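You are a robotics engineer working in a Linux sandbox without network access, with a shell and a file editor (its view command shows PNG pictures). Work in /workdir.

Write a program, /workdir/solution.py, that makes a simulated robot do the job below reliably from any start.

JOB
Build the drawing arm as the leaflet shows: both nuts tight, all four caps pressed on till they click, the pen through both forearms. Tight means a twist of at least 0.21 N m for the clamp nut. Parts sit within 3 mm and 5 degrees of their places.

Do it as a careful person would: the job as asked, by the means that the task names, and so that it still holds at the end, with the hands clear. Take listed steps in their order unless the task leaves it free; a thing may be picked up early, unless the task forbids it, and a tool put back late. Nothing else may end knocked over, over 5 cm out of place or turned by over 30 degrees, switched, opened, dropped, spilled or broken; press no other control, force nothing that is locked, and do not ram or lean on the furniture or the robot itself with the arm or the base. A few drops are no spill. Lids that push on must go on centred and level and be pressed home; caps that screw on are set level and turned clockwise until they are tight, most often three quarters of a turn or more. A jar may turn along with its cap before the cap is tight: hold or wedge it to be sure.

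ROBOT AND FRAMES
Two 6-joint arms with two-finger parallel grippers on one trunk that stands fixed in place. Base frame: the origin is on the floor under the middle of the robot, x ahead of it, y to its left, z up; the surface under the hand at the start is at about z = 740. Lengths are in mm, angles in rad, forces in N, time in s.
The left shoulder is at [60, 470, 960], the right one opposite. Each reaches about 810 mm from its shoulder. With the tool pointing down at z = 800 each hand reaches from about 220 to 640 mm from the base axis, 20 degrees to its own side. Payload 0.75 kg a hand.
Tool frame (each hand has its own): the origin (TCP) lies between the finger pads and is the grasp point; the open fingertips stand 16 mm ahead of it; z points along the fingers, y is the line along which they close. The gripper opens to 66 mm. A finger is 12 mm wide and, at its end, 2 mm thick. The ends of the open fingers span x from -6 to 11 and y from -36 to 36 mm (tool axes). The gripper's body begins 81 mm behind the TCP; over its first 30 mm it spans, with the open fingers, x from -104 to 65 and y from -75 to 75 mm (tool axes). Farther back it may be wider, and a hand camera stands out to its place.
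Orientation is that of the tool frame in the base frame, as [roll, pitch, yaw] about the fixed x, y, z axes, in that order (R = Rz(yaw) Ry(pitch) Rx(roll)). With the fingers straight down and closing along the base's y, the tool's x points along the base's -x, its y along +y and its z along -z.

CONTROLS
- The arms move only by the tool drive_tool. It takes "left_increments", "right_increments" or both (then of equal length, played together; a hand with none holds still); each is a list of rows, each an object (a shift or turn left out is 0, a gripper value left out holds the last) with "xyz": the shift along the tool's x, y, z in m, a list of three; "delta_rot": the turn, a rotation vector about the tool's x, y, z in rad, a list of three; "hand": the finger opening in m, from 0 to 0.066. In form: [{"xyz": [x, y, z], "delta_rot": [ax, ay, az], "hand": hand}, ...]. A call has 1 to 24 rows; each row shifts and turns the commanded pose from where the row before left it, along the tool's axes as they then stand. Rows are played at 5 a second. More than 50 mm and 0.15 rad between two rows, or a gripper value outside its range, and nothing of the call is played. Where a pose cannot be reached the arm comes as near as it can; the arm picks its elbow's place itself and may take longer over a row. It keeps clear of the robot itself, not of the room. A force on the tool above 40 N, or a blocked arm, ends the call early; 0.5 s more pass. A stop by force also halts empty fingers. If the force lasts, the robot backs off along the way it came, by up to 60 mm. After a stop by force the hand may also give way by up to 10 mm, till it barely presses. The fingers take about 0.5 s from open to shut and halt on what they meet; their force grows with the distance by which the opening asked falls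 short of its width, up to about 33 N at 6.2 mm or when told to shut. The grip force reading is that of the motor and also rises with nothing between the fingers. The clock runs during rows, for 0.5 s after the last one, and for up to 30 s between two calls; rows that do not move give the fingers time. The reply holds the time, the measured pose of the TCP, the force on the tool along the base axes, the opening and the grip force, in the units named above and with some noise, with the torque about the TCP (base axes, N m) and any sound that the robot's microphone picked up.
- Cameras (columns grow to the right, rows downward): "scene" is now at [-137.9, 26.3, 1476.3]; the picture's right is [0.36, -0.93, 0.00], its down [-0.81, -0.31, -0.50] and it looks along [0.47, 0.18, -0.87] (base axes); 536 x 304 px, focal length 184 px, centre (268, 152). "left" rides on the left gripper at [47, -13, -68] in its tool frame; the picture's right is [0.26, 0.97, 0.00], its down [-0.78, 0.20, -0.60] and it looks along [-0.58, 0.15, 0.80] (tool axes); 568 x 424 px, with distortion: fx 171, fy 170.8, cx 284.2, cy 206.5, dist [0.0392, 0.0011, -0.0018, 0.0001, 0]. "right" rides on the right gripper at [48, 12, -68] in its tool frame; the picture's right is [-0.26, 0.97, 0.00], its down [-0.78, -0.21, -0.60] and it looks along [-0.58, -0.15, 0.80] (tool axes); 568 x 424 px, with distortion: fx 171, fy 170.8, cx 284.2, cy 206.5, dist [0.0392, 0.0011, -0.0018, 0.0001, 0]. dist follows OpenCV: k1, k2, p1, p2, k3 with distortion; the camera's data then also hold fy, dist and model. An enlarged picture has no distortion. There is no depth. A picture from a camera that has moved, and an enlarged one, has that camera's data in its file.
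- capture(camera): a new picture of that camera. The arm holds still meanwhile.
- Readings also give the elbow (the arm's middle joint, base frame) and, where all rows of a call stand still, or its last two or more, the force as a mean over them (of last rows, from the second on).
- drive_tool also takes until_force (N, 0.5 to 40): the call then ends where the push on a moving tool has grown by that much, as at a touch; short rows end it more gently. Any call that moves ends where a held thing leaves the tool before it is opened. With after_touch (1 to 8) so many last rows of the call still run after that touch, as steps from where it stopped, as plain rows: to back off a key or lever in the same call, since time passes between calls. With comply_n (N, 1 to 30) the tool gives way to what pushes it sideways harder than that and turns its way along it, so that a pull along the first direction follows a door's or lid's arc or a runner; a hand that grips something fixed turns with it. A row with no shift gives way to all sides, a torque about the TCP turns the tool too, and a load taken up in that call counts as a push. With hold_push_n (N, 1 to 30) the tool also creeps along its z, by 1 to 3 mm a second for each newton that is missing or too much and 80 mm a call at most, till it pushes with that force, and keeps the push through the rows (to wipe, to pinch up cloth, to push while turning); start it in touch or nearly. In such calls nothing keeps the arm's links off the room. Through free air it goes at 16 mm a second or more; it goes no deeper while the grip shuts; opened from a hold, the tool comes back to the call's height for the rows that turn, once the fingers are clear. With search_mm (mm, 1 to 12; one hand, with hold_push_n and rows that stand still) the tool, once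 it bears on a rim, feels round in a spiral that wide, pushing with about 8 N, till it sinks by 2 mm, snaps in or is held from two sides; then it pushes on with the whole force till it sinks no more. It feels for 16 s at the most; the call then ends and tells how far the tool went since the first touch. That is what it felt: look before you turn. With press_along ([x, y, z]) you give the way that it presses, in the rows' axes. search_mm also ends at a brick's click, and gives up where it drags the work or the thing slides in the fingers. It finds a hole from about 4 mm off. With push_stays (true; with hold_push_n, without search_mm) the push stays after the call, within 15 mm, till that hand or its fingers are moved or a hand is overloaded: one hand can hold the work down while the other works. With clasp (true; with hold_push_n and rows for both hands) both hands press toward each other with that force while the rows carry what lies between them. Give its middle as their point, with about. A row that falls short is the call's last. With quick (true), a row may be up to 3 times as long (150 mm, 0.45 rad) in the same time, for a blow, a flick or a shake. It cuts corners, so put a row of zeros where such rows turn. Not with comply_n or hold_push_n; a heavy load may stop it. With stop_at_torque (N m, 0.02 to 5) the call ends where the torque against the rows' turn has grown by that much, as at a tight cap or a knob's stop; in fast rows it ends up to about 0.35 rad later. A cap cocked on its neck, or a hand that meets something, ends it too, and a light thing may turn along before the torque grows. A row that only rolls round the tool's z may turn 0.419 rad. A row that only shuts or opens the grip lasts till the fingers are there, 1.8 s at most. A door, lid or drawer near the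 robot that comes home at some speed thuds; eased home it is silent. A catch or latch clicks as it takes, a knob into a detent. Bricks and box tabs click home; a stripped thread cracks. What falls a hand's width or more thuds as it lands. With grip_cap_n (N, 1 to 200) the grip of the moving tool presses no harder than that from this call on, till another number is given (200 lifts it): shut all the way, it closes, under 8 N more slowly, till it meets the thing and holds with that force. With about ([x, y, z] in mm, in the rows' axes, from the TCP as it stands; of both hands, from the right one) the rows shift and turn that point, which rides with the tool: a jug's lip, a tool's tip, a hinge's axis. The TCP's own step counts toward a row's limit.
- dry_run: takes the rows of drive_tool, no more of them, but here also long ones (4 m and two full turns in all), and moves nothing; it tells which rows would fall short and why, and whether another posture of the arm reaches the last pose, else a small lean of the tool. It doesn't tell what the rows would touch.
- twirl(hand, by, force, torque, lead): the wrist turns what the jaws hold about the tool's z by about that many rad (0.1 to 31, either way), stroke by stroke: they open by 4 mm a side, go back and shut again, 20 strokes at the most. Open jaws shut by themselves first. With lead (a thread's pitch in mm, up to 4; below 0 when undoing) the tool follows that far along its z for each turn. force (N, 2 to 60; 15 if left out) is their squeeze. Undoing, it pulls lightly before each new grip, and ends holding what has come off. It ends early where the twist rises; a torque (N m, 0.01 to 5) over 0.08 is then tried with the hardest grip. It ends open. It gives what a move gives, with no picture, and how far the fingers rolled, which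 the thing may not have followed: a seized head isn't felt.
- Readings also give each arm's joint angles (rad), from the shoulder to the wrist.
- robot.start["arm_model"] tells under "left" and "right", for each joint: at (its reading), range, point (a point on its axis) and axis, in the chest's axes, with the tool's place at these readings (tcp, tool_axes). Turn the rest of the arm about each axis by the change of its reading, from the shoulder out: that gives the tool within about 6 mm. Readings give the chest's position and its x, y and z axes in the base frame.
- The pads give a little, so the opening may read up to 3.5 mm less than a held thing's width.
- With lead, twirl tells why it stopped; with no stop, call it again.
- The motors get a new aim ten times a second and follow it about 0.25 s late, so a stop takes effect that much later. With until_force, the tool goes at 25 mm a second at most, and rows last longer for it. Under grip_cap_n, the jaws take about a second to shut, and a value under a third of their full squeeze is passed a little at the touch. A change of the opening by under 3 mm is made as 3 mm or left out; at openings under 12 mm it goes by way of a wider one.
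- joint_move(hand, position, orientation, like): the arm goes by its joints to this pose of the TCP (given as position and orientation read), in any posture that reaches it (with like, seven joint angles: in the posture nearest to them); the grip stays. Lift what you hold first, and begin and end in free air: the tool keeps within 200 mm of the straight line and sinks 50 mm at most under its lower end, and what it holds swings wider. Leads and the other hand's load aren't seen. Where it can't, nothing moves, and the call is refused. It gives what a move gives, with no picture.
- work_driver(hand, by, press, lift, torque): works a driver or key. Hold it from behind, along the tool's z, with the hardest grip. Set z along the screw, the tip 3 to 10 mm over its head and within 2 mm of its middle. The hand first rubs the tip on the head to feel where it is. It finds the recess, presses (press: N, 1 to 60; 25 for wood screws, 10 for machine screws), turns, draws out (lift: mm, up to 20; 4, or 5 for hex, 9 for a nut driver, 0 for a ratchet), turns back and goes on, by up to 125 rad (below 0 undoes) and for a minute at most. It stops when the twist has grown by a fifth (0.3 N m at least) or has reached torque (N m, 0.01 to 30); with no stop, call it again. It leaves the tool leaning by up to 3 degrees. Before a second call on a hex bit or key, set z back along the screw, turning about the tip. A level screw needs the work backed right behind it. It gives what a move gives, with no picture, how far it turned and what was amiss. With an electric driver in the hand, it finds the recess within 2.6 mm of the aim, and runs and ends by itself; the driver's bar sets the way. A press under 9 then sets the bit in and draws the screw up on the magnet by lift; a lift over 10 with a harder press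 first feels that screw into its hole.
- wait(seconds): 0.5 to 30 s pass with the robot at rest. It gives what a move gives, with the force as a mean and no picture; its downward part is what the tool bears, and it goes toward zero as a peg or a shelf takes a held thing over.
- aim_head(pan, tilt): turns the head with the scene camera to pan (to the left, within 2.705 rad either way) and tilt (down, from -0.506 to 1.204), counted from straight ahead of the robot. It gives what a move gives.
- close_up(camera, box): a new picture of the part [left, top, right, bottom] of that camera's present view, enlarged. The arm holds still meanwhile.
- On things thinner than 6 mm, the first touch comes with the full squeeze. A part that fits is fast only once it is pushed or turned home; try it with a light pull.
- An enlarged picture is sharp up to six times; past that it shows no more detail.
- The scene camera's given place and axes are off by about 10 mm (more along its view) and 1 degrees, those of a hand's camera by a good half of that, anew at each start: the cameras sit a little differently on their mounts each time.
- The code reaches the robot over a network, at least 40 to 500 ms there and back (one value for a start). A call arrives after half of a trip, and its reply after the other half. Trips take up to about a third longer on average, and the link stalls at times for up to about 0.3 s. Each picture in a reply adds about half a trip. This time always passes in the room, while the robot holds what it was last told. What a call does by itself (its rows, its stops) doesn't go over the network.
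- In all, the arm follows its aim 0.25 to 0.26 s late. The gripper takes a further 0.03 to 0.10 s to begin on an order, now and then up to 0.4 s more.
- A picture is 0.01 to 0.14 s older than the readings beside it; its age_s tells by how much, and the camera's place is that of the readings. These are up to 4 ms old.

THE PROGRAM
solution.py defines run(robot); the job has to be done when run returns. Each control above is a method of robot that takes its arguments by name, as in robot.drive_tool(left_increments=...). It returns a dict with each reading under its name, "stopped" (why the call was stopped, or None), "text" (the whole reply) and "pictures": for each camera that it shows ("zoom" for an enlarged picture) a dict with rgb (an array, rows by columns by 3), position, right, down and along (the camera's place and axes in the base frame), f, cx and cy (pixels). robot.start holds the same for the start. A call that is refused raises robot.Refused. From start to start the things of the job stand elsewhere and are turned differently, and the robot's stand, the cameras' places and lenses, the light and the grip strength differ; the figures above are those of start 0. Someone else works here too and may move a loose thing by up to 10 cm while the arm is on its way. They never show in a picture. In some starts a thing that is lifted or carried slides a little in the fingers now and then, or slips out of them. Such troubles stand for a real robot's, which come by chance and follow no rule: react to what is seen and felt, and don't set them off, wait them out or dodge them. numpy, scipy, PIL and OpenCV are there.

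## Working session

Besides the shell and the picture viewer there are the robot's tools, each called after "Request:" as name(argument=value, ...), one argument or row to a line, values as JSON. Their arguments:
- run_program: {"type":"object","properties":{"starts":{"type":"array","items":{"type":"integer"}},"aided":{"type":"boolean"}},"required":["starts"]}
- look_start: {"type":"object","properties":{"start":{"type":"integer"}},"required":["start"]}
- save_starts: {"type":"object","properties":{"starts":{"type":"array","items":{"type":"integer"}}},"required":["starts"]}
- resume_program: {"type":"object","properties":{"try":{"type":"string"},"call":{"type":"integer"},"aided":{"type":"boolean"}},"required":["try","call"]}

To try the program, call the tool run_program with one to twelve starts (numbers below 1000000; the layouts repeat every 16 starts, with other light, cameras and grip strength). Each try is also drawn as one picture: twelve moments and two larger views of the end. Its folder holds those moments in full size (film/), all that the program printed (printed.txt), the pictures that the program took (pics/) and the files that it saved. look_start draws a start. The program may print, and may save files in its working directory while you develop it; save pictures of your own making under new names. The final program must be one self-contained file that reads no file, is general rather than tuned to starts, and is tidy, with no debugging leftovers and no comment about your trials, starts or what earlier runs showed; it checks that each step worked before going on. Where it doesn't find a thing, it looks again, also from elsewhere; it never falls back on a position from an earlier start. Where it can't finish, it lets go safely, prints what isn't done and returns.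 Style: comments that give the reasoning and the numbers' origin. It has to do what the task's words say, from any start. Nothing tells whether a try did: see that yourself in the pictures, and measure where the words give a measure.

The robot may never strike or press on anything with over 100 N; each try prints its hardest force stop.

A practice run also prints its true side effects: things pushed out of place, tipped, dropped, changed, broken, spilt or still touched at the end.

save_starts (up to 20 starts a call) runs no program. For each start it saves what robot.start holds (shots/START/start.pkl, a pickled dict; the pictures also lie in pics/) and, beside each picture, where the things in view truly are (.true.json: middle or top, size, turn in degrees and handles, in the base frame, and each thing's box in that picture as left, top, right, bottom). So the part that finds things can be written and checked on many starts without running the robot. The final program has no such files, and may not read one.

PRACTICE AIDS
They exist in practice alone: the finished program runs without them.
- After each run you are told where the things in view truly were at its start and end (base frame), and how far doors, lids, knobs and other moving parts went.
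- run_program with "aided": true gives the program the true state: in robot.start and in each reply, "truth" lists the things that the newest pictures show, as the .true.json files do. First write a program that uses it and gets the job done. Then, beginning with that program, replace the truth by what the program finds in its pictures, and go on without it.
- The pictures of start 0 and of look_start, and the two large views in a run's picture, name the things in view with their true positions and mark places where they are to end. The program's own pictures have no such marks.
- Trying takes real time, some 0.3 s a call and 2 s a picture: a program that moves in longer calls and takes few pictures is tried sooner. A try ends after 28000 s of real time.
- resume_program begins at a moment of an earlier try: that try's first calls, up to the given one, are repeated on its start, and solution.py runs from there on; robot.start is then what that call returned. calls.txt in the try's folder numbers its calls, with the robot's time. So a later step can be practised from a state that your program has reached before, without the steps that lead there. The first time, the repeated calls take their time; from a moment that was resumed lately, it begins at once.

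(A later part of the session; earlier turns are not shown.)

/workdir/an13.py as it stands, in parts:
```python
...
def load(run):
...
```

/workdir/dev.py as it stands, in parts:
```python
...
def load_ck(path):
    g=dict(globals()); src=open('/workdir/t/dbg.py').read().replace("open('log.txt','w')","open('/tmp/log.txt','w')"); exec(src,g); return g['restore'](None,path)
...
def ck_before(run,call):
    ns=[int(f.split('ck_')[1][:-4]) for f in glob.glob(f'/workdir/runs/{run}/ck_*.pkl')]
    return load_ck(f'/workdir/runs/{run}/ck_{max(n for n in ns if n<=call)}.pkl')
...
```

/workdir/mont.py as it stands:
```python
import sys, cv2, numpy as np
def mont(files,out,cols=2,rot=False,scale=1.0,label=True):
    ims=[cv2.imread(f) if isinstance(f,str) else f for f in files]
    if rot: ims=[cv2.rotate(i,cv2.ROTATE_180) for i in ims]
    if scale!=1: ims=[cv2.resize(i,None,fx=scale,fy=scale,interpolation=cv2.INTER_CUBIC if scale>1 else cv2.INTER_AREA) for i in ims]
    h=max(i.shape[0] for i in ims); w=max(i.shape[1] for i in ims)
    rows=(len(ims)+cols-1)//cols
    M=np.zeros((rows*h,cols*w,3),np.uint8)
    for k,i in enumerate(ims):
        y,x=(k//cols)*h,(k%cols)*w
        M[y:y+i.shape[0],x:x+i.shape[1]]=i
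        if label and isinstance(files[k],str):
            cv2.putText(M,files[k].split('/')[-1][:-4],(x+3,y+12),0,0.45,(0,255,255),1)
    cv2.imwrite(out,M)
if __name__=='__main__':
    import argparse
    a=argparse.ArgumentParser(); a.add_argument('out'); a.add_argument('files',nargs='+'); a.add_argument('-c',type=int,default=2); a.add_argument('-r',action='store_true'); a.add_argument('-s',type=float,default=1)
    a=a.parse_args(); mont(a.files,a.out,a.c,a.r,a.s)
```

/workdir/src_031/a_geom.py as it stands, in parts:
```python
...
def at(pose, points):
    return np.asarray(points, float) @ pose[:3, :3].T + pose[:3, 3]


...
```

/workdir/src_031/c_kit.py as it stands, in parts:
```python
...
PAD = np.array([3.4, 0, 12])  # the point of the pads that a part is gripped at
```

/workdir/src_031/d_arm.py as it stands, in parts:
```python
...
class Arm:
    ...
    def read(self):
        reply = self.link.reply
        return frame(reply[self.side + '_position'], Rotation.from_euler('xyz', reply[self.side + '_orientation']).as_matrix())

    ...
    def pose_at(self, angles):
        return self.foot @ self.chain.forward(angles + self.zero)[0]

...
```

```bash
cd /workdir && sed -n 130,160p runs/032_start79/log.txt; echo ----; sed -n 36,60p runs/032_start70/log.txt; echo ----; sed -n 55,80p runs/032_start77/log.txt;  echo ----; sed -n 140,165p runs/032_start77/log.txt
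```

```text
339 settled 2 [0.5 0.9 0.6] push -0.78 bias [1.1 9.5 -0.4 -4.7 2.3 2.4]
343 grip 16.20 miss [-1.5 1.4 -4.1 -0.4 0.8 0.3]
351 inspect nut 1.00 [-0.8 -0.1 -0.2 0.1 0.1 -1.2]
354 settled 2 [-0.7 -0.3 0.4] push -1.61 bias [-2.4 9.2 -4.9 5.2 8.3 -2.7]
357 grip 26.70 miss [1.4 -0.7 1.3 -0.3 -0.0 -0.4]
358 move left False 5.08 lean 40.00 [0.0 0.0 8.5] 44 44
363 load nut 0.97 [0.8 -0.4 -0.1 -0.0 0.0 -0.4] 0.97
363 room 0.21 28.55 2.08
364 settled 1 [-1.6 -1.6 -0.1] push 0.91 bias [-4.0 7.1 -3.4 -1.5 5.7 1.3]
373 inspect nut 1.00 [-0.0 -1.1 -0.3 0.0 -0.0 -0.5]
378 settled 2 [0.8 -0.9 -0.1] push 2.29 bias [-3.1 11.1 -1.9 4.7 2.3 -7.7]
382 grip 25.10 miss [-0.1 -0.6 -1.5 -0.3 0.0 -0.4]
383 move left True 1.93 lean 20.00 [0.0 0.0 8.5] 44 44
384 HEARD thud
385 TROUBLE fit the left nut: the left arm was stopped: stopped in row 7 (left hand): the held thing left the tool; the commanded pose is now the measured one 
396 survey [461.8 -5.8] -0.35
396 TASK fit the left nut
400 inspect nut 0.98 [-0.9 -1.7 0.3 0.0 -0.2 1.3]
403 settled 2 [0.2 -0.0 -1.1] push -0.15 bias [-1.4 8.7 0.4 1.7 2.6 -1.6]
406 grip 26.70 miss [1.3 -0.0 -1.2 -0.2 -0.3 -0.0]
407 move right False 0.57 lean 5.00 [0.0 0.0 8.5] 44 44
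409 load nut 0.96 [0.6 0.8 -0.8 0.0 0.1 -0.2] 0.96
409 room 0.41 77.57 1.45
410 settled 1 [0.1 0.6 1.3] push -0.52 bias [-0.3 8.6 4.6 -2.7 -1.7 0.9]
420 inspect nut 0.98 [0.7 0.9 -0.1 0.0 -0.0 -0.0]
423 settled 2 [-1.5 0.3 -0.8] push 2.82 bias [-1.0 9.7 -0.8 0.9 3.3 -1.8]
426 grip 26.70 miss [-0.1 0.5 0.0 0.2 0.5 0.0]
427 move left True 1.95 lean 20.00 [0.0 0.0 8.5] 44 44
433 load nut 1.00 [-0.4 -0.3 -0.0 -0.0 0.0 -0.2] 1.00
433 base 0.87 [-0.5 -0.2 0.5 0.0 -0.3 0.1]
433 room 0.62 67.63 2.51
----
142 CHECKPOINT fit the left servo t 331 cpu 59
142 TASK fit the right servo
146 inspect servo 0.74 [-1.0 0.2 -2.3 0.5 1.1 0.1]
148 settled 1 [-0.2 0.3 -1.3] push -1.78 bias [-1.6 7.9 0.1 1.7 -1.5 1.2]
151 grip 39.10 miss [1.3 -0.7 -0.3 -0.4 -0.1 0.1]
152 move left False 0.48 lean 25.00 [0.0 0.0 20.0] 56 56
155 load servo 0.80 [0.2 0.4 -2.4 0.0 -0.3 -0.1] 0.80
155 room 0.00 49.10 1.71
156 settled 1 [1.0 0.7 0.1] push -1.69 bias [0.1 8.3 -0.7 3.5 -0.5 1.3]
162 inspect servo 0.84 [0.5 -0.6 0.8 -0.5 0.6 -0.4]
164 settled 1 [-1.2 0.1 -0.8] push -0.38 bias [1.0 6.9 -4.3 -4.6 -0.8 2.9]
167 grip 39.10 miss [1.4 -0.6 -0.1 0.2 0.3 0.2]
168 move left True 1.65 lean 40.00 [0.0 0.0 27.0] 56 56
172 load servo 0.78 [0.1 0.4 1.0 -0.1 -12.3 0.4] 0.45
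172 base 0.96 [0.0 -0.0 -0.2 0.0 0.1 -0.1]
172 room 0.64 -3.97 9.14
172 TROUBLE fit the right servo: the servo has turned in the hand 
177 sunk [1.3 -0.5 65.4] lag 1.09 push 1.01
178 sunk [1.1 -0.4 61.0] lag 0.00 push 2.29
179 sunk [1.5 -0.4 57.4] lag 0.00 push 2.07
180 sunk [1.6 -0.9 55.2] lag 0.00 push 1.00
181 sunk [1.6 -0.8 51.0] lag 0.00 push 1.50
182 sunk [1.9 -0.9 47.7] lag 0.00 push 1.60
183 sunk [1.7 -0.8 44.3] lag 0.00 push 1.88
184 sunk [2.1 -0.2 41.5] lag 0.00 push 1.66
----
192 sunk [1.9 0.3 10.6] lag 1.99 push 4.14
193 rubbed [-0.6 0.3 8.3] 5.10
194 sunk [-0.4 0.6 8.3] lag 2.98 push 8.73
195 load servo 0.65 [0.4 0.0 -0.9 0.0 8.7 0.9] 0.48
198 load servo 0.64 [0.0 0.0 0.0 -0.0 0.0 -0.0] 0.64
198 base 0.87 [0.5 0.5 -0.1 0.0 -0.1 -0.0]
198 room 0.97 37.42 1.42
200 settled 1 [0.1 0.2 1.6] push 2.28 bias [0.0 11.9 4.0 1.4 -3.1 -0.8]
201 sunk [0.2 -0.1 13.5] lag 0.00 push -0.05
202 sunk [0.5 -0.1 12.3] lag 3.34 push 0.03
203 sunk [1.6 0.3 12.1] lag 7.06 push 3.06
204 rubbed [2.6 0.1 11.8] 3.19
205 sunk [2.8 0.3 11.7] lag 3.91 push 8.09
206 rubbed [2.5 0.6 10.8] 9.91
207 rubbed [-2.5 0.2 8.0] 7.05
208 rubbed [-3.5 0.6 5.9] 2.93
209 sunk [-3.5 0.7 5.8] lag 3.90 push 4.07
210 load servo 0.56 [0.7 0.0 -1.4 0.0 14.7 0.1] 0.50
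213 load servo 0.77 [0.1 -0.0 -0.1 0.0 0.0 0.0] 0.77
213 base 0.89 [0.3 0.5 -0.2 -0.1 -0.0 -0.1]
213 room 1.61 29.56 -3.99
213 TROUBLE fit the left servo: the servo has turned in the hand 
218 sunk [0.4 -0.5 65.4] lag 0.00 push 0.45
219 sunk [0.4 -0.5 62.0] lag 0.00 push 0.30
220 sunk [0.4 -0.5 57.8] lag 0.00 push 0.24
221 sunk [0.7 -0.5 53.3] lag 0.00 push -0.10
----
306 sunk [-0.4 0.0 8.4] lag 2.97 push 2.88
307 rubbed [-1.1 -0.0 5.9] 4.93
308 sunk [-1.0 0.2 5.9] lag 2.74 push 3.12
309 load servo 0.82 [-0.6 -0.0 -1.3 -0.1 18.4 0.3] 0.42
312 load servo 0.52 [0.4 0.0 -0.3 0.2 -0.3 -0.1] 0.52
312 base 0.89 [0.3 0.2 0.0 0.0 -0.0 -0.0]
312 room 0.88 48.33 18.73
316 settled 3 [1.3 -0.6 1.8] push -3.87 bias [0.2 17.5 3.5 -2.3 -1.6 3.0]
317 sunk [-1.6 -0.5 13.5] lag 0.00 push -4.20
318 sunk [2.3 0.7 12.6] lag 3.63 push 4.27
319 rubbed [-0.5 0.0 10.7] -1.43
320 sunk [-0.0 0.3 10.5] lag 3.81 push 5.11
321 rubbed [0.8 0.2 9.4] 3.53
322 sunk [0.9 0.3 9.4] lag 3.52 push 1.41
323 rubbed [-0.0 0.8 6.9] 2.06
324 sunk [0.1 0.8 6.9] lag 4.00 push 3.33
325 rubbed [0.6 1.1 5.8] 9.68
326 load servo 0.63 [-1.1 -0.0 -1.3 -0.2 17.2 0.3] 0.37
329 load servo 0.57 [-1.5 0.0 1.0 0.0 -8.6 -1.4] 0.54
329 base 0.84 [1.1 0.6 -0.4 0.0 0.0 -0.1]
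329 room 1.36 66.30 17.72
329 TROUBLE fit the right servo: the servo has turned in the hand 
334 sunk [0.6 -0.6 67.6] lag 0.00 push -0.40
335 sunk [1.0 -0.4 63.0] lag 0.00 push -0.16
336 sunk [0.7 -0.6 58.8] lag 0.00 push 1.09
337 sunk [0.8 -0.8 55.0] lag 0.00 push 0.17
```

```bash
cd /workdir && sed -n 125,131p runs/032_start79/log.txt; sed -n 355,388p runs/032_start79/calls.txt | cut -c1-220; ls runs/032_start79 | grep -E "^n03[5-9]"; cat src/d_arm.py | sed -n 95,374p
```

```text
327 after 0.98 [0.5 0.7 0.4] [0.3 -0.3]
327 CHECKPOINT fit the clamp bar t 767 cpu 161
327 TASK fit the left nut
334 inspect nut 1.00 [-1.1 0.0 -0.2 0.0 -0.0 -4.3]
336 inspect footed forearm 0.89 [-1.6 -0.0 -1.1 -1.0 0.5 0.3]
339 settled 2 [0.5 0.9 0.6] push -0.78 bias [1.1 9.5 -0.4 -4.7 2.3 2.4]
343 grip 16.20 miss [-1.5 1.4 -4.1 -0.4 0.8 0.3]
355 843.7 s drive_tool
356 844.8 s drive_tool
357 846.1 s drive_tool
358 847.5 s drive_tool
359 853.1 s drive_tool
360 858.5 s drive_tool
361 863.8 s drive_tool
362 866.8 s drive_tool
363 866.9 s close_up
364 869.1 s drive_tool
365 870.3 s drive_tool
366 871.2 s drive_tool
367 872.2 s drive_tool
368 875.2 s drive_tool
369 876.2 s joint_move
370 881.6 s drive_tool
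371 887.0 s drive_tool
372 890.6 s drive_tool
373 890.6 s close_up
374 896.4 s drive_tool
375 901.8 s drive_tool
376 906.7 s drive_tool
377 908.7 s drive_tool
378 910.7 s drive_tool
379 912.1 s drive_tool
380 913.1 s drive_tool
381 914.0 s drive_tool
382 915.4 s drive_tool
383 916.8 s drive_tool
384 919.2 s drive_tool
385 920.0 s joint_move
386 923.6 s drive_tool
387 928.9 s drive_tool
388 928.9 s close_up
n0351_inspect.jpg
n0363_load.jpg
n0373_inspect.jpg
n0396_survey.jpg
    # Joint stiffness (N mm / rad), from how far each joint lags its aim when the tool presses.
    STIFFNESS = np.array([80, 260, 240, 25, 100, 15]) * 1e3
    # A joint comes to rest SAG beyond its aim, less FRICTION in the sense that it was turning (rad).
    SAG = np.array([0, 16.5, 6, 0, 0, 0]) * 1e-3
    FRICTION = np.array([3, 19.5, 6, 2, 3, 3]) * 1e-3

    def __init__(self, link, side):
        self.link, self.side, self.sign = link, side, 1 if side == 'left' else -1
        start = link.robot.start
        self.chain = Chain(start['arm_model'][side], frame(start['chest position'], np.array(start['chest axes']).T))
        self.lens = start['pictures'][side]
        self.given_mount = inv(self.read()) @ camera_pose(self.lens)
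        # What the calibration finds: where the arm's foot and camera sit, and each joint's zero.
        self.foot, self.mount, self.zero = np.eye(4), self.given_mount, np.zeros(6)
        self.aim, self.synced = self.read(), 0  # the commanded pose, and the call at which it was last set outright
        self.bias, self.sense = np.zeros(6), np.zeros(6)  # each joint's learnt extra sag, and how it last turned
        self.idle_pushes = [2.3]  # what the push reads on the way down through free air
        self.gain = 1.0  # for the camera's colours
        self.load = None  # (part, its pose in the tool's frame) while the hand holds something
        self.gripped = None  # the opening on that part

    def read(self):
        reply = self.link.reply
        return frame(reply[self.side + '_position'], Rotation.from_euler('xyz', reply[self.side + '_orientation']).as_matrix())

    @property
    def angles(self):
        return self.chain.inverse(self.read())

    @property
    def wrist(self):
        return self.angles[5] * self.chain.clockwise

    @property
    def opening(self):
        return self.link.reply[self.side + '_opening']

    @property
    def pose(self):
        return self.pose_at(self.angles)

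    @property
    def offset(self):
        """How far the shoulder truly is from where the robot believes it."""
        return at(self.foot, self.chain.shoulder) - self.chain.shoulder

    @property
    def push(self):
        """The downward force that the shoulder's torque tells of; the other joints' friction does not show in it."""
        reply, lever = self.link.reply, self.chain.forward(self.angles)[1][:, 1]
        return float((lever[:3] @ reply[self.side + '_contact_force'] + lever[3:] @ reply[self.side + '_moment'] * 1000) / lever[2])

    @property
    def torque(self):
        """The twist against a clockwise roll, with the joint's own friction (about 0.05 N m)."""
        return float(-np.array(self.link.reply[self.side + '_moment']) @ self.read()[:3, 2])

    def pose_at(self, angles):
        return self.foot @ self.chain.forward(angles + self.zero)[0]

    def angles_for(self, pose):
        return self.chain.inverse(inv(self.foot) @ pose) - self.zero

    def strain(self, pose, bend=1):
        """How near a pose is to the arm's limits: 0 at ease, 1 at a limit, more beyond. bend: -1 with the wrist bent up."""
        pose = frame(-self.offset) @ pose
        angles = self.chain.rough_inverse(pose)
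        room = np.minimum(angles - self.chain.range[:, 0], self.chain.range[:, 1] - angles).min(-1)
        # A straight wrist, or a forearm rolled far over, makes small moves of the tool large ones of the joints.
        return np.max([(self.chain.stretch(pose) - STRETCH) / 60 + 1, 1.3 - room / 0.35,
                       1.5 - bend * angles[..., 4] / 0.6, np.abs(angles[..., 3]) / 0.6 - 1.5], 0).clip(0)

    def miss(self, pose, point):
        """The shift that would take a point of the tool to where it is in a pose, and the turn about the vertical."""
        return np.r_[at(pose, point) - at(self.pose, point), gap(self.pose, pose)[5]]

    def play(self, aims, opening=None, wait=0, **options):
        """Sends aims (as read) to the robot, one a row, with more rows between them where they lie far apart.

        The fingers start at once; the arm waits for them for so many rows.
        """
        rows, last = [{} for _ in range(wait)], self.aim
        for aim in aims:
            way = gap(last, aim)
            count = int(max(norm(way[:3]) / 48, norm(way[3:]) / 0.145)) + 1
            for pose in [moved(last, way * (k + 1) / count) for k in range(count)]:
                step = twist(inv(last) @ pose)
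                rows.append({'xyz': (step[:3] / 1000).tolist(), 'delta_rot': step[3:].tolist()})
                last = pose
        if opening is not None:
            rows[0]['hand'] = float(np.clip(opening, 0, 66)) / 1000
        self.send(rows, last, **options)

    def send(self, rows, last, **options):
        for first in range(0, len(rows), 24):
            reply = self.link.call('drive_tool', **{self.side + '_increments': rows[first:first + 24]}, **options)
            if reply['stopped'] or 'short by' in reply['text']:
                self.aim = self.read()  # either way the robot has changed its aim
                self.sync(self.angles)
                raise Trouble(f'the {self.side} arm was stopped: {reply["stopped"] or "it fell short"}')
        self.aim = last
        if self.gripped and abs(self.opening - self.gripped) > 2.4:
            raise Trouble(f'the {self.load[0].kind.name} has slipped')

    def aim_for(self, angles, sense):
        """The joints' aims that bring them to rest at these angles, each arriving in the given sense."""
        # The shoulder's friction grows with the weight's lever; its figures hold for a lever of 500 mm.
        scale = np.array([1, np.clip(abs(self.chain.forward(angles)[1][2, 1]) / 500, 0.6, 1.15), 1, 1, 1, 1])
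        return angles - self.bias - scale * (self.SAG - sense * self.FRICTION)

    def follow(self, path, rest=1, learn=0.0, **options):
        """Runs through joint angles, aiming each joint past its goal by as much as its friction holds it back."""
        aims, last, self.sense = [], self.angles, np.zeros(6)
        for angles in path:
            moves = np.abs(angles - last) > 4e-4
            self.sense, last = np.where(moves, np.sign(angles - last), self.sense), np.where(moves, angles, last)
            aims.append(self.chain.forward(self.aim_for(angles, self.sense))[0])
        self.play(aims + aims[-1:] * rest, **options)
        if learn:
            # Near full reach a hair's breadth at the tool is a large turn of the elbow; that teaches nothing.
            lever = self.chain.forward(path[-1])[1] * np.repeat([1, 400], 3)[:, None]
            miss = np.linalg.solve(lever.T @ lever + 40 ** 2 * np.eye(6), lever.T @ lever @ (self.angles - path[-1]))
            self.bias = np.clip(self.bias + learn * np.clip(miss, -0.012, 0.012), -0.03, 0.03)

    def nudge(self, changes, rest=0, **options):
        """Changes the joints' present aims, which keeps whatever allowance for friction they already hold."""
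        aim = self.chain.inverse(self.aim)
        aims = [self.chain.forward(aim + change)[0] for change in changes]
        self.play(aims + aims[-1:] * rest, **options)

    def by_wrist(self, point, axes=np.eye(3)):
        """The matrix of joint turns that move a point of the tool along two axes, and turn it about the third.

        Fine moves are the wrist's: turning the shoulder or the elbow back takes a centimetre of friction first.
        """
        pose, jacobian = self.chain.forward(self.angles)
        lever = axes.T @ (jacobian[:3, 3:] + np.cross(jacobian[3:, 3:].T, pose[:3, :3] @ point).T)
        spin = axes[:, 2] @ jacobian[3:, 3:]
        return np.vstack([np.zeros((3, 3)), np.linalg.pinv(np.vstack([lever[:2], 100 * spin]), 0.05) * [1, 1, 100]])

    def creep(self, changes):
        """A nudge that takes up the friction of the wrist's joints where they turn back."""
        before, self.sense = self.sense, np.where(np.abs(changes[-1]) > 1e-3, np.sign(changes[-1]), self.sense)
        self.nudge(changes + (self.sense - before) * self.FRICTION * [0, 0, 0, 1, 1, 1], rest=1)

    def sink(self, depth, point=PAD, aside=np.zeros(4), step=2.0):
        """Goes on straight down after a drop_in, while the wrist makes up for a miss."""
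        pose = self.pose
        changes = np.array(self.line(pose, shift(z=-depth) @ pose, step)) - self.angles_for(pose)
        self.creep(changes + np.outer(np.linspace(0, 1, len(changes) + 1)[1:], self.by_wrist(point) @ aside[[0, 1, 3]]))

    def point_at(self, pose):
        """Swings the hand about the wrist until its pads are in line with those of a pose."""
        for _ in range(4):
            miss = self.miss(pose, PAD)[:3] @ pose[:3, :3]
            say('pointing', miss)
            if norm(miss[:2]) < 0.9:
                break
            self.creep(np.outer([0.5, 1], self.by_wrist(PAD, pose[:3, :3]) @ [*0.8 * miss[:2], 0]))

    def descend(self, pose, point=PAD):
        """Sinks to a pose in up to three goes, each of which puts right what the last has missed."""
        for share in (0.7, 1, 1):
            miss = self.miss(pose, point)
            if miss[2] < -1.2 or norm(miss[:2]) > 1.2:
                self.sink(max(-miss[2], 0) * share, point, 0.7 * miss, step=4)
        if self.miss(pose, point)[2] < -4:
            raise Trouble(f'something is under the {self.side} hand')

    def rub(self, point, centre, size, yaw):
        """Rubs a point of the tool about, keeping up its push: quickly to and fro in the direction in which the
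        wrist is stiff, and slowly across that, where only a part that already slides will follow."""
        outward = unit((self.pose[:3, 3] - self.chain.shoulder)[:2])
        across = np.array([-outward[1], outward[0]])
        phases = np.arange(1, 23) / 22 * 2 * np.pi
        ways = [[*(centre + size * (math.sin(4 * phase) * outward + math.sin(phase) * across)), yaw * math.sin(5 * phase)] for phase in phases]
        self.nudge(ways @ self.by_wrist(point).T, rest=2)

    def winding(self, force, point):
        """How far the joints' aims must lead for a point of the tool to push down with a force."""
        pose, jacobian = self.chain.forward(self.angles)
        return jacobian.T @ np.r_[-force * Z, cross(pose[:3, :3] @ point, -force * Z)] / self.STIFFNESS

    def line(self, a, b, step):
        way = gap(a, b)
        count = int(max(norm(way[:3]), norm(way[3:]) * 250) / step) + 1
        return [self.angles_for(moved(a, way * (k + 1) / count)) for k in range(count)]

    def glide(self, pose, step=12.0, **options):
        """A straight move, at so many mm a row."""
        self.follow(self.line(self.pose, pose, step), **options)

    def drop_in(self, pose, learn):
        """Comes down onto a pose so that every joint arrives turning the way that a further descent turns it."""
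        angles = self.angles_for(pose)
        back = self.angles_for(shift(z=6) @ pose) - angles
        back = np.where(back < -2e-3, -1, 1) * np.maximum(np.abs(back), [0.004, 0.008, 0.008, 0.006, 0.006, 0.006])
        self.follow([angles + share * back for share in (1.3, 1.3, 1, 0.6, 0.25, 0)], learn=learn)

    def settle(self, pose, tolerance, point=PAD):
        """Drops in until a point of the tool is that near its goal sideways; the arm's scatter is about 0.5 mm."""
        for count, learn in enumerate((0.8, 0.7, 0.5, 0.5, 0.5)):
            self.drop_in(pose, learn)
            miss = self.miss(pose, point)
            if max(norm(miss[:2]), abs(miss[2]) / 2.2, 60 * norm(gap(self.pose, pose)[3:])) < tolerance * (1 + 0.25 * count):
                break
            if count >= 2 and miss[2] < -6:
                raise Trouble(f'something is under the {self.side} hand')
        self.idle_pushes.append(self.push)
        say('settled', count + 1, miss[:3], 'push', self.push, 'bias', self.bias * 1000 / [1, 1, 1, 57.3, 57.3, 57.3])

    def grip(self, opening, rows=3, **options):
        """Moves the fingers alone."""
        self.gripped = None
        self.play([self.aim] * rows, opening, **options)

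    def roll(self, angle, step=0.41):
        """Turns the last joint alone, clockwise as seen from behind the hand."""
        count = int(abs(angle) / step) + 1
        self.send([{'delta_rot': [0, 0, angle / count]}] * count + [{}], self.aim @ turn(Z * angle))

    def wind(self, angle, step, torque):
        """Rolls until the twist has grown by a torque (N m). Returns why it stopped, if it did, and how far it got."""
        before, count = self.wrist, int(angle / step) + 1
        rows = [{'delta_rot': [0, 0, angle / count]}] * count
        stopped = self.link.call('drive_tool', **{self.side + '_increments': rows}, stop_at_torque=torque)['stopped']
        say('wound', self.wrist - before, self.torque, self.opening, str(stopped)[:40])
        if stopped:
            self.sync(self.angles)
        else:
            self.aim = self.aim @ turn(Z * angle)
        return stopped, self.wrist - before

    def arc(self, first, last):
        """A way by the joints, at a brisk pace."""
        count = int((np.abs(last - first) / [0.07, 0.07, 0.09, 0.14, 0.14, 0.14]).max()) + 1
        return [first + (last - first) * (k + 1) / count for k in range(count)]

    def swing_to(self, angles, **options):
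        self.follow(self.arc(self.angles, angles), **options)

    def raised(self, pose, height):
        """A pose taken up to a height, and drawn in toward the shoulder as far as that needs."""
        pose = shift(z=max(height - pose[2, 3], 0)) @ pose
        inward = unit((self.chain.shoulder - at(pose, self.chain.wrist_in_tool)) * [1, 1, 0])
        while self.chain.stretch(frame(-self.offset) @ pose) > STRETCH + 3:
            pose = frame(2 * inward) @ pose
        return pose

    def sync(self, angles):
        """Sets the joints' aims by an absolute order. Steps alone let the robot's aim drift from the one kept here."""
        aim = self.chain.forward(angles)[0]
        self.link.call('joint_move', hand=self.side, position=aim[:3, 3].tolist(),
                       orientation=Rotation.from_matrix(aim[:3, :3]).as_euler('xyz').tolist(),
                       like=np.insert(angles, 2, 0).tolist())
        self.aim, self.synced = aim, self.link.calls

    def look(self, points, margin=0.0):
        """An enlarged picture from the hand's camera that takes in these points, with its true pose."""
        box = zoom_box(self.lens, at(inv(self.pose @ self.mount), points), margin)
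        view = View(self.link.call('close_up', camera=self.side, box=box)['pictures']['zoom'], self.gain)
        view.angles = self.chain.inverse(view.pose @ inv(self.given_mount))
        tool = self.pose_at(view.angles)
        view.pose, view.tool = tool @ self.mount, tool
        # Round a part the opening reads about 1.2 mm short.
        view.blockers = [(fingers_shape(round(self.opening + (1.2 if self.load else 0)), 0), tool, 0.0)]
        return view


def zoom_box(lens, points, margin):
    """The part of a camera's picture that holds these points (camera frame) with a margin (mm) round them."""
    size = np.array(lens['rgb'].shape[1::-1])
    depth = np.maximum(points[:, 2:], 20)
    ray = points[:, :2] / depth
    pixel = ray * (1 + lens.get('dist', [0])[0] * (ray ** 2).sum(1, keepdims=True)) * lens['f'] + [lens['cx'], lens['cy']]
    low = (pixel - margin * lens['f'] / depth).min(0).clip(0, size)
    high = (pixel + margin * lens['f'] / depth).max(0).clip(0, size)
    half = size * np.clip(((high - low) / size).max(), 1 / 6, 1) / 2  # past six times a picture gains nothing
    middle = np.clip((low + high) / 2, half, size - half)
    return [int(v) for v in np.r_[middle - half, middle + half]]
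```

```bash
cd /workdir && ls runs/032_start79 runs/032_start79/film | grep -v "^n0" | grep -v "^ck" | head -40; python3 mont.py /tmp/m.png runs/032_start79/n0351_inspect.jpg runs/032_start79/n0363_load.jpg runs/032_start79/n0373_inspect.jpg runs/032_start79/n0396_survey.jpg -c 2 -s 0.8; python3 - <<'E'
import pickle,numpy as np
np.set_printoptions(precision=1,suppress=True,linewidth=150)
r=pickle.load(open('runs/032_start79/rec.pkl','rb'))
print(type(r), len(r))
x=r[0] if isinstance(r,list) else None
print(type(x), [type(v) for v in x] if isinstance(x,tuple) else (list(x)[:8] if x else list(r)[:8]))
E
```

```text
runs/032_start79:
calls.txt
film
film.png
log.txt
pics
printed.txt
rec.pkl
solution.py

runs/032_start79/film:
00_0s.png
01_57s.png
02_102s.png
03_233s.png
04_345s.png
05_534s.png
06_745s.png
07_1076s.png
08_1257s.png
09_1552s.png
10_1816s.png
11_2128s.png
<class 'list'> 485
<class 'tuple'> [<class 'int'>, <class 'str'>, <class 'numpy.ndarray'>, <class 'numpy.ndarray'>, <class 'list'>, <class 'list'>, <class 'list'>, <class 'bool'>]
```

```bash
cd /workdir && cat t/dbg.py | head -90; cat src/c_kit.py | sed -n 60,189p
```

```text
import pickle, time, sys, os, traceback
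np.set_printoptions(suppress=True,linewidth=200,precision=2)
def tw(p): return twist(p)*[1,1,1,57.3,57.3,57.3]
KINDS = [SERVO, SLATE, BAR, NUT, UPPER_ARM, SHAFT_CAP, RING, FOOTED, PLAIN, ELBOW_CAP, PEN]
_call=Link.call
T0=time.time(); LIMIT=[1500,85]; OWN=[0]; CALLS=[0]; NOTES=[0]; LOGF=open('log.txt','w'); VERBOSE=[True]
def _counted(self,name,**a):
    CALLS[0]+=1; OWN[0]+=1
    if OWN[0]>LIMIT[0] or time.time()-T0>60*LIMIT[1]: raise SystemError('guard: out of calls or time')
    r=_call(self,name,**a)
    if r.get('heard'): say('HEARD',r['heard'])
    return r
Link.call=_counted
def heard(r): return str(r.get('heard') or '')
def fmt(a):
    if isinstance(a,np.ndarray) and a.shape==(6,): a=a*[1,1,1,57.3,57.3,57.3]
    if isinstance(a,(np.ndarray,list)): return '['+' '.join(f'{x:.1f}' for x in np.ravel(a))+']'
    return f'{a:.2f}' if isinstance(a,float) else str(a)
def say(*a,loud=False):
    line=f'{CALLS[0]} '+' '.join(fmt(x) for x in a); LOGF.write(line+'\n'); LOGF.flush()
    if loud: print(line)
def note(tag,view,items,*a):
    NOTES[0]+=1; im=view.rgb[...,::-1].copy()
    for it in items:
        _,px,n,o=edge_samples(view,it[0],it[1],it[2] if len(it)>2 else ())
        for p,oo in zip(px,o): cv2.circle(im,(int(round(p[0])),int(round(p[1]))),0 if len(px)>500 else 1,(255,0,255) if oo else (0,0,255),-1)
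    name=f'n{CALLS[0]:04d}_{tag}'; cv2.imwrite(name+'.jpg',cv2.rotate(im,cv2.ROTATE_180)); say(tag,*a)
class Fake:
    def __init__(s,start): s.start=start
def checkpoint(b,name):
    w=b.world
    S=dict(start={k:v for k,v in b.start0.items()},reply={k:v for k,v in b.link.reply.items() if k!='pictures'},calls=CALLS[0],
      arms=[{**{k:getattr(a,k) for k in('foot','mount','zero','bias','idle_pushes','aim','gain')},'load':a.load and (w.parts.index(a.load[0]),a.load[1])} for a in b.arms],
      bench={k:getattr(b,k) for k in('lens','eye','gain')},busy=b.busy and b.busy.side,base=w.base,mat=w.mat,
      parts=[(p.kind.name,p.pose,p.seated) for p in w.parts],stands=[(k.name,p) for k,p in w.stands.items()],
      done=b.done,sounds=b.link.sounds,steps=[(s.part and w.parts.index(s.part),0) for s in b.steps])
    pickle.dump(S,open(f'ck_{CALLS[0]}.pkl','wb')); say('CHECKPOINT',name,'t',round(b.link.reply['clock']),'cpu',round(time.process_time()))
def restore(robot,path):
    S=pickle.load(open(path,'rb')); b=Builder(Fake(S['start'])); b.link.robot=robot; b.start0=S['start']
    b.link.reply={**S['start'],**S['reply'],**(robot.start if robot else {})}; CALLS[0]=S['calls']; K={k.name:k for k in KINDS}
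    w=b.world=World(S['base']); w.mat=S['mat']; v=View(S['bench']['lens'],S['bench']['gain']); v.pose=S['bench']['eye']; w.leaflet=find_leaflet(v,w.mat)
    for n,p,s in S['parts']: w.parts.append(Part(K[n],p)); w.parts[-1].seated=s
    w.stands={K[n]:p for n,p in S['stands']}
    for a,d in zip(b.arms,S['arms']):
        for k,v in d.items(): setattr(a,k,v)
        if a.load: a.load=(w.parts[a.load[0]],a.load[1])
        if S['busy']==a.side: b.busy=a
    for k,v in S['bench'].items(): setattr(b,k,v)
    for s,(i,d) in zip(b.steps,S['steps']): s.part=(None if i is None else w.parts[i])
    b.done=set(S.get('done',()))|{'find the kit'}; b.link.sounds=list(S.get('sounds',()))
    return b
def resumed(robot):
    import glob
    if robot.start['clock']>0:
        for f in sorted(glob.glob('/workdir/runs/*/ck_*.pkl'),key=os.path.getmtime)[::-1]:
            r=pickle.load(open(f,'rb'))['reply']
            if abs(r['clock']-robot.start['clock'])<3 and norm(np.array(r['left_position'])-robot.start['left_position'])<3 and norm(np.array(r['right_position'])-robot.start['right_position'])<3:
                print('restored',f,r['clock'],robot.start['clock']); return restore(robot,f)
        raise Exception('no checkpoint')
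REC=[]
_play=Arm.play
def _recorded(self,aims,opening=None,wait=0,**o):
    _play(self,aims,opening,wait,**o); r=self.link.reply
    REC.append((CALLS[0],self.side,self.chain.inverse(self.aim),self.angles,r[self.side+'_contact_force'],r[self.side+'_moment'],r.get(self.side+'_mean force'),bool(self.load)))
Arm.play=_recorded
import atexit; atexit.register(lambda: pickle.dump(REC,open('rec.pkl','wb')))

def cap_shape(radius, hole):
    shape = Shape(1).cylinder(0, 0, radius, 0, 10.9).rim(0, 0, 7.8, radius).rim(0, 0, 0, hole, -1, hole=True)
    shape.pieces[0] = np.vstack([shape.pieces[0], [0, 0, 13]])  # the dome's top
    shape.mouths = [Shape(1).rim(0, 0, 0, hole, -1), Shape(1).rim(0, 0, 10.9, hole)]
    return shape


def bush_shape(radius, hole, low, high, rounding):
    shape = Shape(1).cylinder(0, 0, radius, low, high, rounding)
    return shape.rim(0, 0, high, hole, hole=True, rounding=rounding).rim(0, 0, low, hole, -1, True, rounding)


def nut_shape():
    return bush_shape(13.95, 4.38, 4, 14, 0).cylinder(0, 0, 9, 0, 4).rim(0, 0, 0, 4.38, -1, hole=True)


def bar_shape():
    shape = Shape(1).box((-70, 70), (-9, 9), (0, 8), 0.4)
    return shape.rim(STUD[1], 0, 8, 4.6, hole=True).rim(-STUD[1], 0, 8, 4.6, hole=True)


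def pen_shape():
    shape = Shape(1).cylinder(0, 0, 5.5, 12, 105, 1.0)
    shape.pieces.append(np.zeros((1, 3)))  # the tip
    return shape


BASE = base_shape()
MAT_SHAPE = Shape(6).box((-187, 172), (-430, 430), (-10, 0))  # in the frame of the base as it first stands
# The leaflet (A3) stands behind the mat and leans back; these steps in the same frame take it in with room to spare.
LEAFLET = functools.reduce(lambda shape, z: shape.box((192 + 0.4 * z, 400), (-230, 230), (z, z + 25)), range(0, 300, 25), Shape(99))

# Paints: hue (degrees), saturation and value, each from and to, with the mat's colour scaled to MAT_COLOUR.
MAT_COLOUR = np.array([105.0, 125.0, 140.0])
TEAL, PURPLE, GREEN = (160, 198, 0.43, 1, 0.2, 9), (250, 295, 0.3, 1, 0.15, 9), (105, 155, 0.3, 1, 0.15, 9)
YELLOW, ORANGE, RED = (40, 62, 0.55, 1, 0.35, 9), (14, 33, 0.55, 1, 0.35, 9), (340, 372, 0.4, 1, 0.2, 9)
BLUE, BLACK, BRASS = (208, 235, 0.5, 1, 0.25, 9), (0, 360, 0, 0.3, 0, 0.43), (30, 62, 0.5, 1, 0.12, 9)
WHITE, GREY, PRINTED_TEAL = (0, 360, 0, 0.16, 0.6, 9), (0, 360, 0, 0.14, 0.3, 9), (150, 200, 0.2, 1, 0.1, 9)

UPRIGHT, OVER = np.eye(4), turn(X * np.pi)
SIDES = [turn(X * np.pi / 2), turn(-X * np.pi / 2)]
ENDS = [turn(Y * np.pi / 2), turn(-Y * np.pi / 2)]


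class Kind:
    """What is known about one kind of part.

    rests: the ways it can lie. fold: how many turns about its z look alike (24 for round parts).
    grips: (middle of the pads, line of closing, width, cost). stand: (height it is kept at, the stand's shape).
    marks: (paint, points that show it) to find the part by, where that is not simply its one paint at its middle.
    """

    def __init__(self, name, count, shape, paints, rests, fold, grips, stand=None, marks=()):
        self.name, self.count, self.shape, self.paints = name, count, shape, paints
        self.rests, self.fold, self.grips, self.stand, self.marks = rests, fold, grips, stand, marks
        self.middle = (shape.corners.min(0) + shape.corners.max(0)) / 2
        self.radius = float(np.linalg.norm(shape.corners - self.middle, axis=1).max())
        self.alike = [turn(Z * 2 * np.pi * k / fold) for k in range(fold)]

    def lying(self, rest, x, y, level, yaw):
        """Its pose when it lies on a level with its middle at x, y."""
        pose = turn(Z * yaw) @ rest
        return frame([*([x, y] - at(pose, self.middle)[:2]), level - at(pose, self.shape.corners)[:, 2].min()]) @ pose


def along(places, height, width, lever=60):
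    """Grips across a long part. The farther from its hole, the more a push on it turns the part in the fingers."""
    return [((x, 0, height), Y, width, abs(x) / 60 + max(abs(x) - lever, 0) / 8) for x in places]


FOREARM_GRIPS = along([22, 38, 54], 6, 14, 18) + [((0, 0, 7), turn(Z * a)[:3, 1], 18, abs(a)) for a in (0, -0.2, 0.2, -0.4, 0.4)]


def sleepers(places, length):
    shape = Shape(3)
    for x in places:
        shape.box((x - 5, x + 5), (-length / 2, length / 2), (-8, -0.5))
    return 8.0, shape


SERVO = Kind('servo', 2, servo_shape(), [PURPLE, BLACK, BRASS], [UPRIGHT] + SIDES + ENDS, 1,
             along([0, 8], 20, 20) + [((0, 0, 20), X, 40, 0.2), ((0, 0, 27), X, 40, 0.4), ((0, 0, 27), Y, 20, 0.4), ((8, 0, 27), Y, 20, 0.5)],
             marks=[(BRASS, [(SHAFT_X, 0, z) for z in (43, 47, 51, 55)]),
                    (PURPLE, [(k * x, k * y, 20) for x, y in ((20, 0), (10, 10), (-10, 10)) for k in (1, -1)])])
SLATE = Kind('slate', 1, Shape().box((-55, 55), (-28, 28), (0, 6), 0.6), [WHITE], [UPRIGHT], 2,
             along([0, -12, 12], 5.5, 56), sleepers((-35, 35), 68))
BAR = Kind('clamp bar', 1, bar_shape(), [GREY], [UPRIGHT], 2, along([0, -15, 15, -44, 44], 5.5, 18, 30), sleepers((-30, 30), 32))
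NUT = Kind('nut', 2, nut_shape(), [PURPLE], [UPRIGHT, OVER, SIDES[0]], 24, [((0, 0, 8.5), Y, 28, 0)])
UPPER_ARM = Kind('upper arm', 2, upper_arm_shape(), [YELLOW], [UPRIGHT, turn(Y * 0.33) @ OVER] + SIDES, 1,
                 along([0], 7, 18) + along([18, 32, 46], 5.5, 18, 13) + [((0, 0, 10.5), Y, 18, 0.15), ((UPPER, 0, 25), X, 8, 4.5), ((32, 0, 4), Z, 8, 4.5)])
SHAFT_CAP = Kind('shaft cap', 2, cap_shape(9, 3.6), [GREEN], [UPRIGHT, OVER, SIDES[0]], 24, [((0, 0, 6.5), Y, 18, 0)])
RING = Kind('ring', 2, bush_shape(9, 4.2, 0, 10, 0.4), [WHITE], [UPRIGHT, SIDES[0]], 24, [((0, 0, 5.5), Y, 18, 0)])
FOOTED = Kind('footed forearm', 1, forearm_shape(True), [BLUE], [UPRIGHT, OVER] + SIDES, 1,
              FOREARM_GRIPS + [((82.4, 0, -22), X, 4.8, 4.5)] + [((x, 0, 5), Z, 10, 4.5) for x in (25, 55)],
              (40.0, Shape(3).cylinder(0, 0, 8, -40, -0.5).cylinder(0, 0, 3.5, -0.5, 10)))
PLAIN = Kind('plain forearm', 1, forearm_shape(False), [ORANGE], [UPRIGHT], 1,
             FOREARM_GRIPS, sleepers((23, 83), 32))
ELBOW_CAP = Kind('elbow cap', 2, cap_shape(7.5, 4.7), [RED], [UPRIGHT, OVER, SIDES[0]], 24, [((0, 0, 6.5), Y, 15, 0)])
PEN = Kind('pen', 1, pen_shape(), [GREEN], [UPRIGHT, SIDES[0]], 24, [((0, 0, 88), Y, 11, 0), ((0, 0, 76), Y, 11, 0.3)],
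           (0.0, Shape(3).box((-17, 17), (-17, 17), (0, 36))), [(GREEN, [(0, 0, z) for z in (45, 70, 95)])])
STAND_DEPTH = {FOOTED: 10.5, PEN: 36.0}  # these two stay upright only on their stands, which they go into this deep


@functools.lru_cache(None)
def fingers_shape(opening, bulge=10):
    """Both fingers in the tool's frame: a wedge at the tip, and a thicker root behind it.

    The roots' bulge toward the camera is a safe bound for keeping clear of things; what they hide is judged without it.
    """
    shape = Shape(2)
    for side in (1, -1):
        def section(z, x0, x1, thickness):
            inner, outer = side * (opening / 2 + 0.2), side * (opening / 2 + 0.2 + thickness)
            return [(x0, inner, z), (x1, inner, z), (x1, outer, z), (x0, outer, z)]
        shape.taper(section(16, -1.6, 8.2, 2.5), section(-35, -11.3, 21.2, 13.7))
        shape.taper(section(-35, -11.3, 21 + 0.6 * bulge, 15), section(-55, -16, 21 + bulge, 20))
        shape.taper(section(-55, -16, 21 + bulge, 20), section(-81, -20, 22, 20))
    return shape


# The gripper's body within the bounds that the robot's description gives: the fingers' rail, the
# bracket on the -x side, and the hand's camera on its stalk.
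PALM_BOXES = [((-34, 34), (-79, 79), (-115, -80)), ((-104, -25), (-26, 26), (-150, -83)),
              ((25, 64), (-26, 26), (-95, -58)), ((-45, 45), (-45, 45), (-230, -88))]
PALM = functools.reduce(lambda shape, box: shape.box(*box), PALM_BOXES, Shape(5))
PALM_POINTS = np.array([point for box in PALM_BOXES
                        for point in itertools.product(*(np.linspace(a, b, int((b - a) / 14) + 2) for a, b in box))
                        if any(value in ends for value, ends in zip(point, box))])
PAD = np.array([3.4, 0, 12])  # the point of the pads that a part is gripped at
```

View /tmp/m.png

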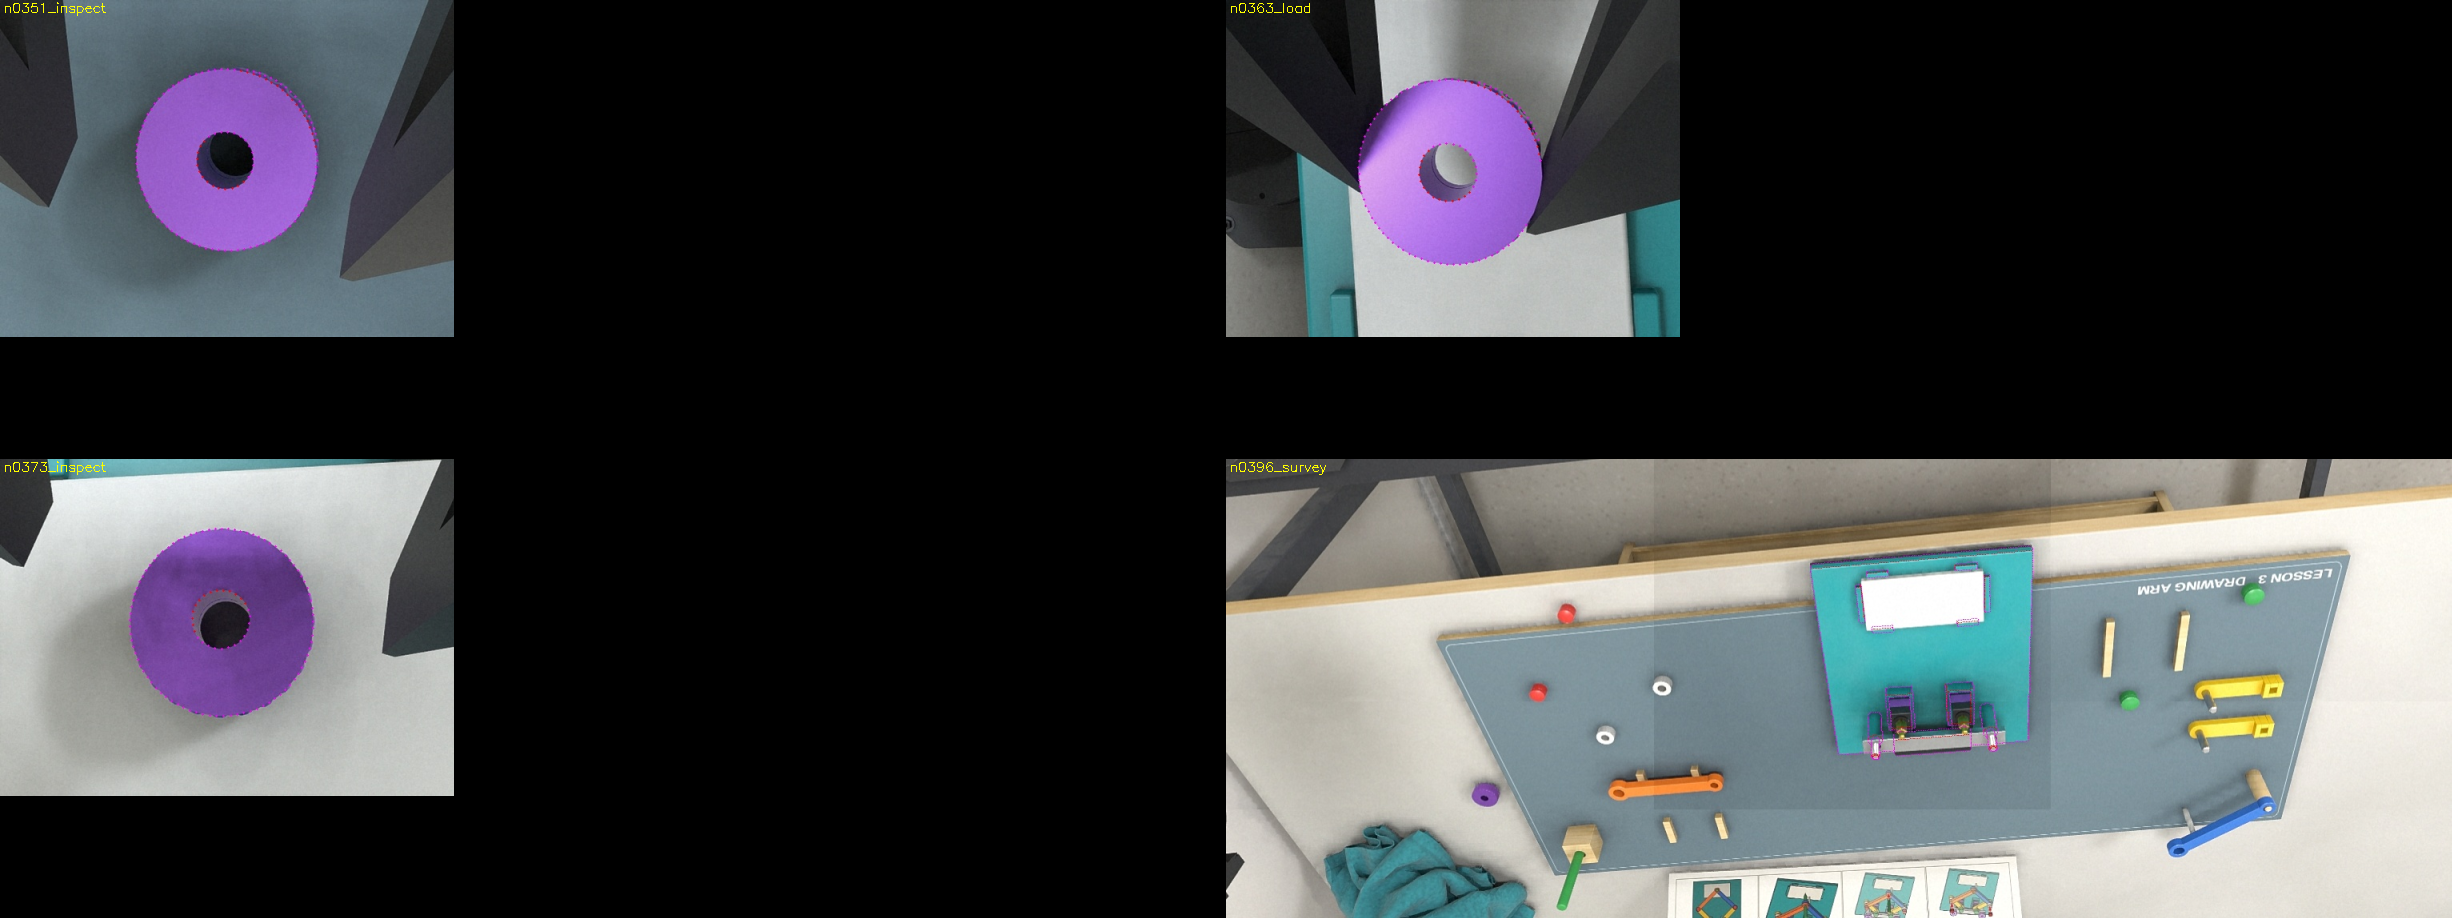

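```bash
cd /workdir && cat > an73.py <<'E'
import sys,pickle,numpy as np
exec(open('dev.py').read()) if False else None
import dev
from dev import *
run,lo,hi=sys.argv[1],int(sys.argv[2]),int(sys.argv[3])
b=load_ck(ck_before(run,lo))
np.set_printoptions(precision=1,suppress=True,linewidth=150)
for c,side,aim,ang,f,m,_,load in pickle.load(open(f'{run}/rec.pkl','rb')):
    if lo<=c<=hi:
        a=b.arms[side=='right']; p=a.pose_at(ang); print(c,side,at(p,PAD),p[:3,2]*10,p[:3,1]*10,np.array(f),load)
E
timeout 100 python3 an73.py runs/032_start79 358 387; sed -n 1,25p dev.py | cut -c1-200
```

```text
import pickle, sys, glob
for f in sorted(glob.glob('/workdir/src/*.py')): exec(compile(open(f).read(),f,'exec'))
from mont import mont
def draw(view,items,scale=1,rot=True):
    im=cv2.resize(view.rgb[...,::-1].copy(),None,fx=scale,fy=scale,interpolation=cv2.INTER_CUBIC)
    for it in items:
        sh,pose=it[:2]; bl=it[2] if len(it)>2 else ()
        _,px,n,o=edge_samples(view,sh,pose,bl)
        for p,oo in zip(px,o):
            q=tuple(int(round(v)) for v in (p+.5)*scale-.5)
            cv2.circle(im,q,0 if scale<2 else 1,(255,0,255) if oo else (0,0,255),-1)
    return cv2.rotate(im,cv2.ROTATE_180) if rot else im
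def refine_dims(make,dims,views,poses,free,reaches=(6,4,3,2),spread=(30,30,30,.1,.1,.1),blockers=None):
    """alternate pose fit and dimension fit (numeric)"""
    dims=dict(dims)
    for reach in reaches:
        sh=make(**dims)
        poses=[fit([(v,sh,np.eye(4),())],p,spread,(reach,reach))[0] for v,p in zip(views,poses)]
        H=np.zeros((len(free)+6*len(views),)*2); g=np.zeros(len(H))
        for k,(v,p) in enumerate(zip(views,poses)):
            pt,px,n,o=edge_samples(v,sh,p)
            pl,st=edge_candidates(v,px,n,reach)
            w=st*np.exp(-.5*(pl/max(reach/3,.7))**2); w/=w.sum(1,keepdims=True)+.15
            J=np.zeros((len(pt),len(H)))
            for j,name in enumerate(free):Traceback (most recent call last):
  File "/workdir/an73.py", line 6, in <module>
    b=load_ck(ck_before(run,lo))
              ~~~~~~~~~^^^^^^^^
  File "/workdir/dev.py", line 74, in ck_before
    return load_ck(f'/workdir/runs/{run}/ck_{max(n for n in ns if n<=call)}.pkl')
                                             ~~~^^^^^^^^^^^^^^^^^^^^^^^^^^
ValueError: max() iterable argument is empty
```

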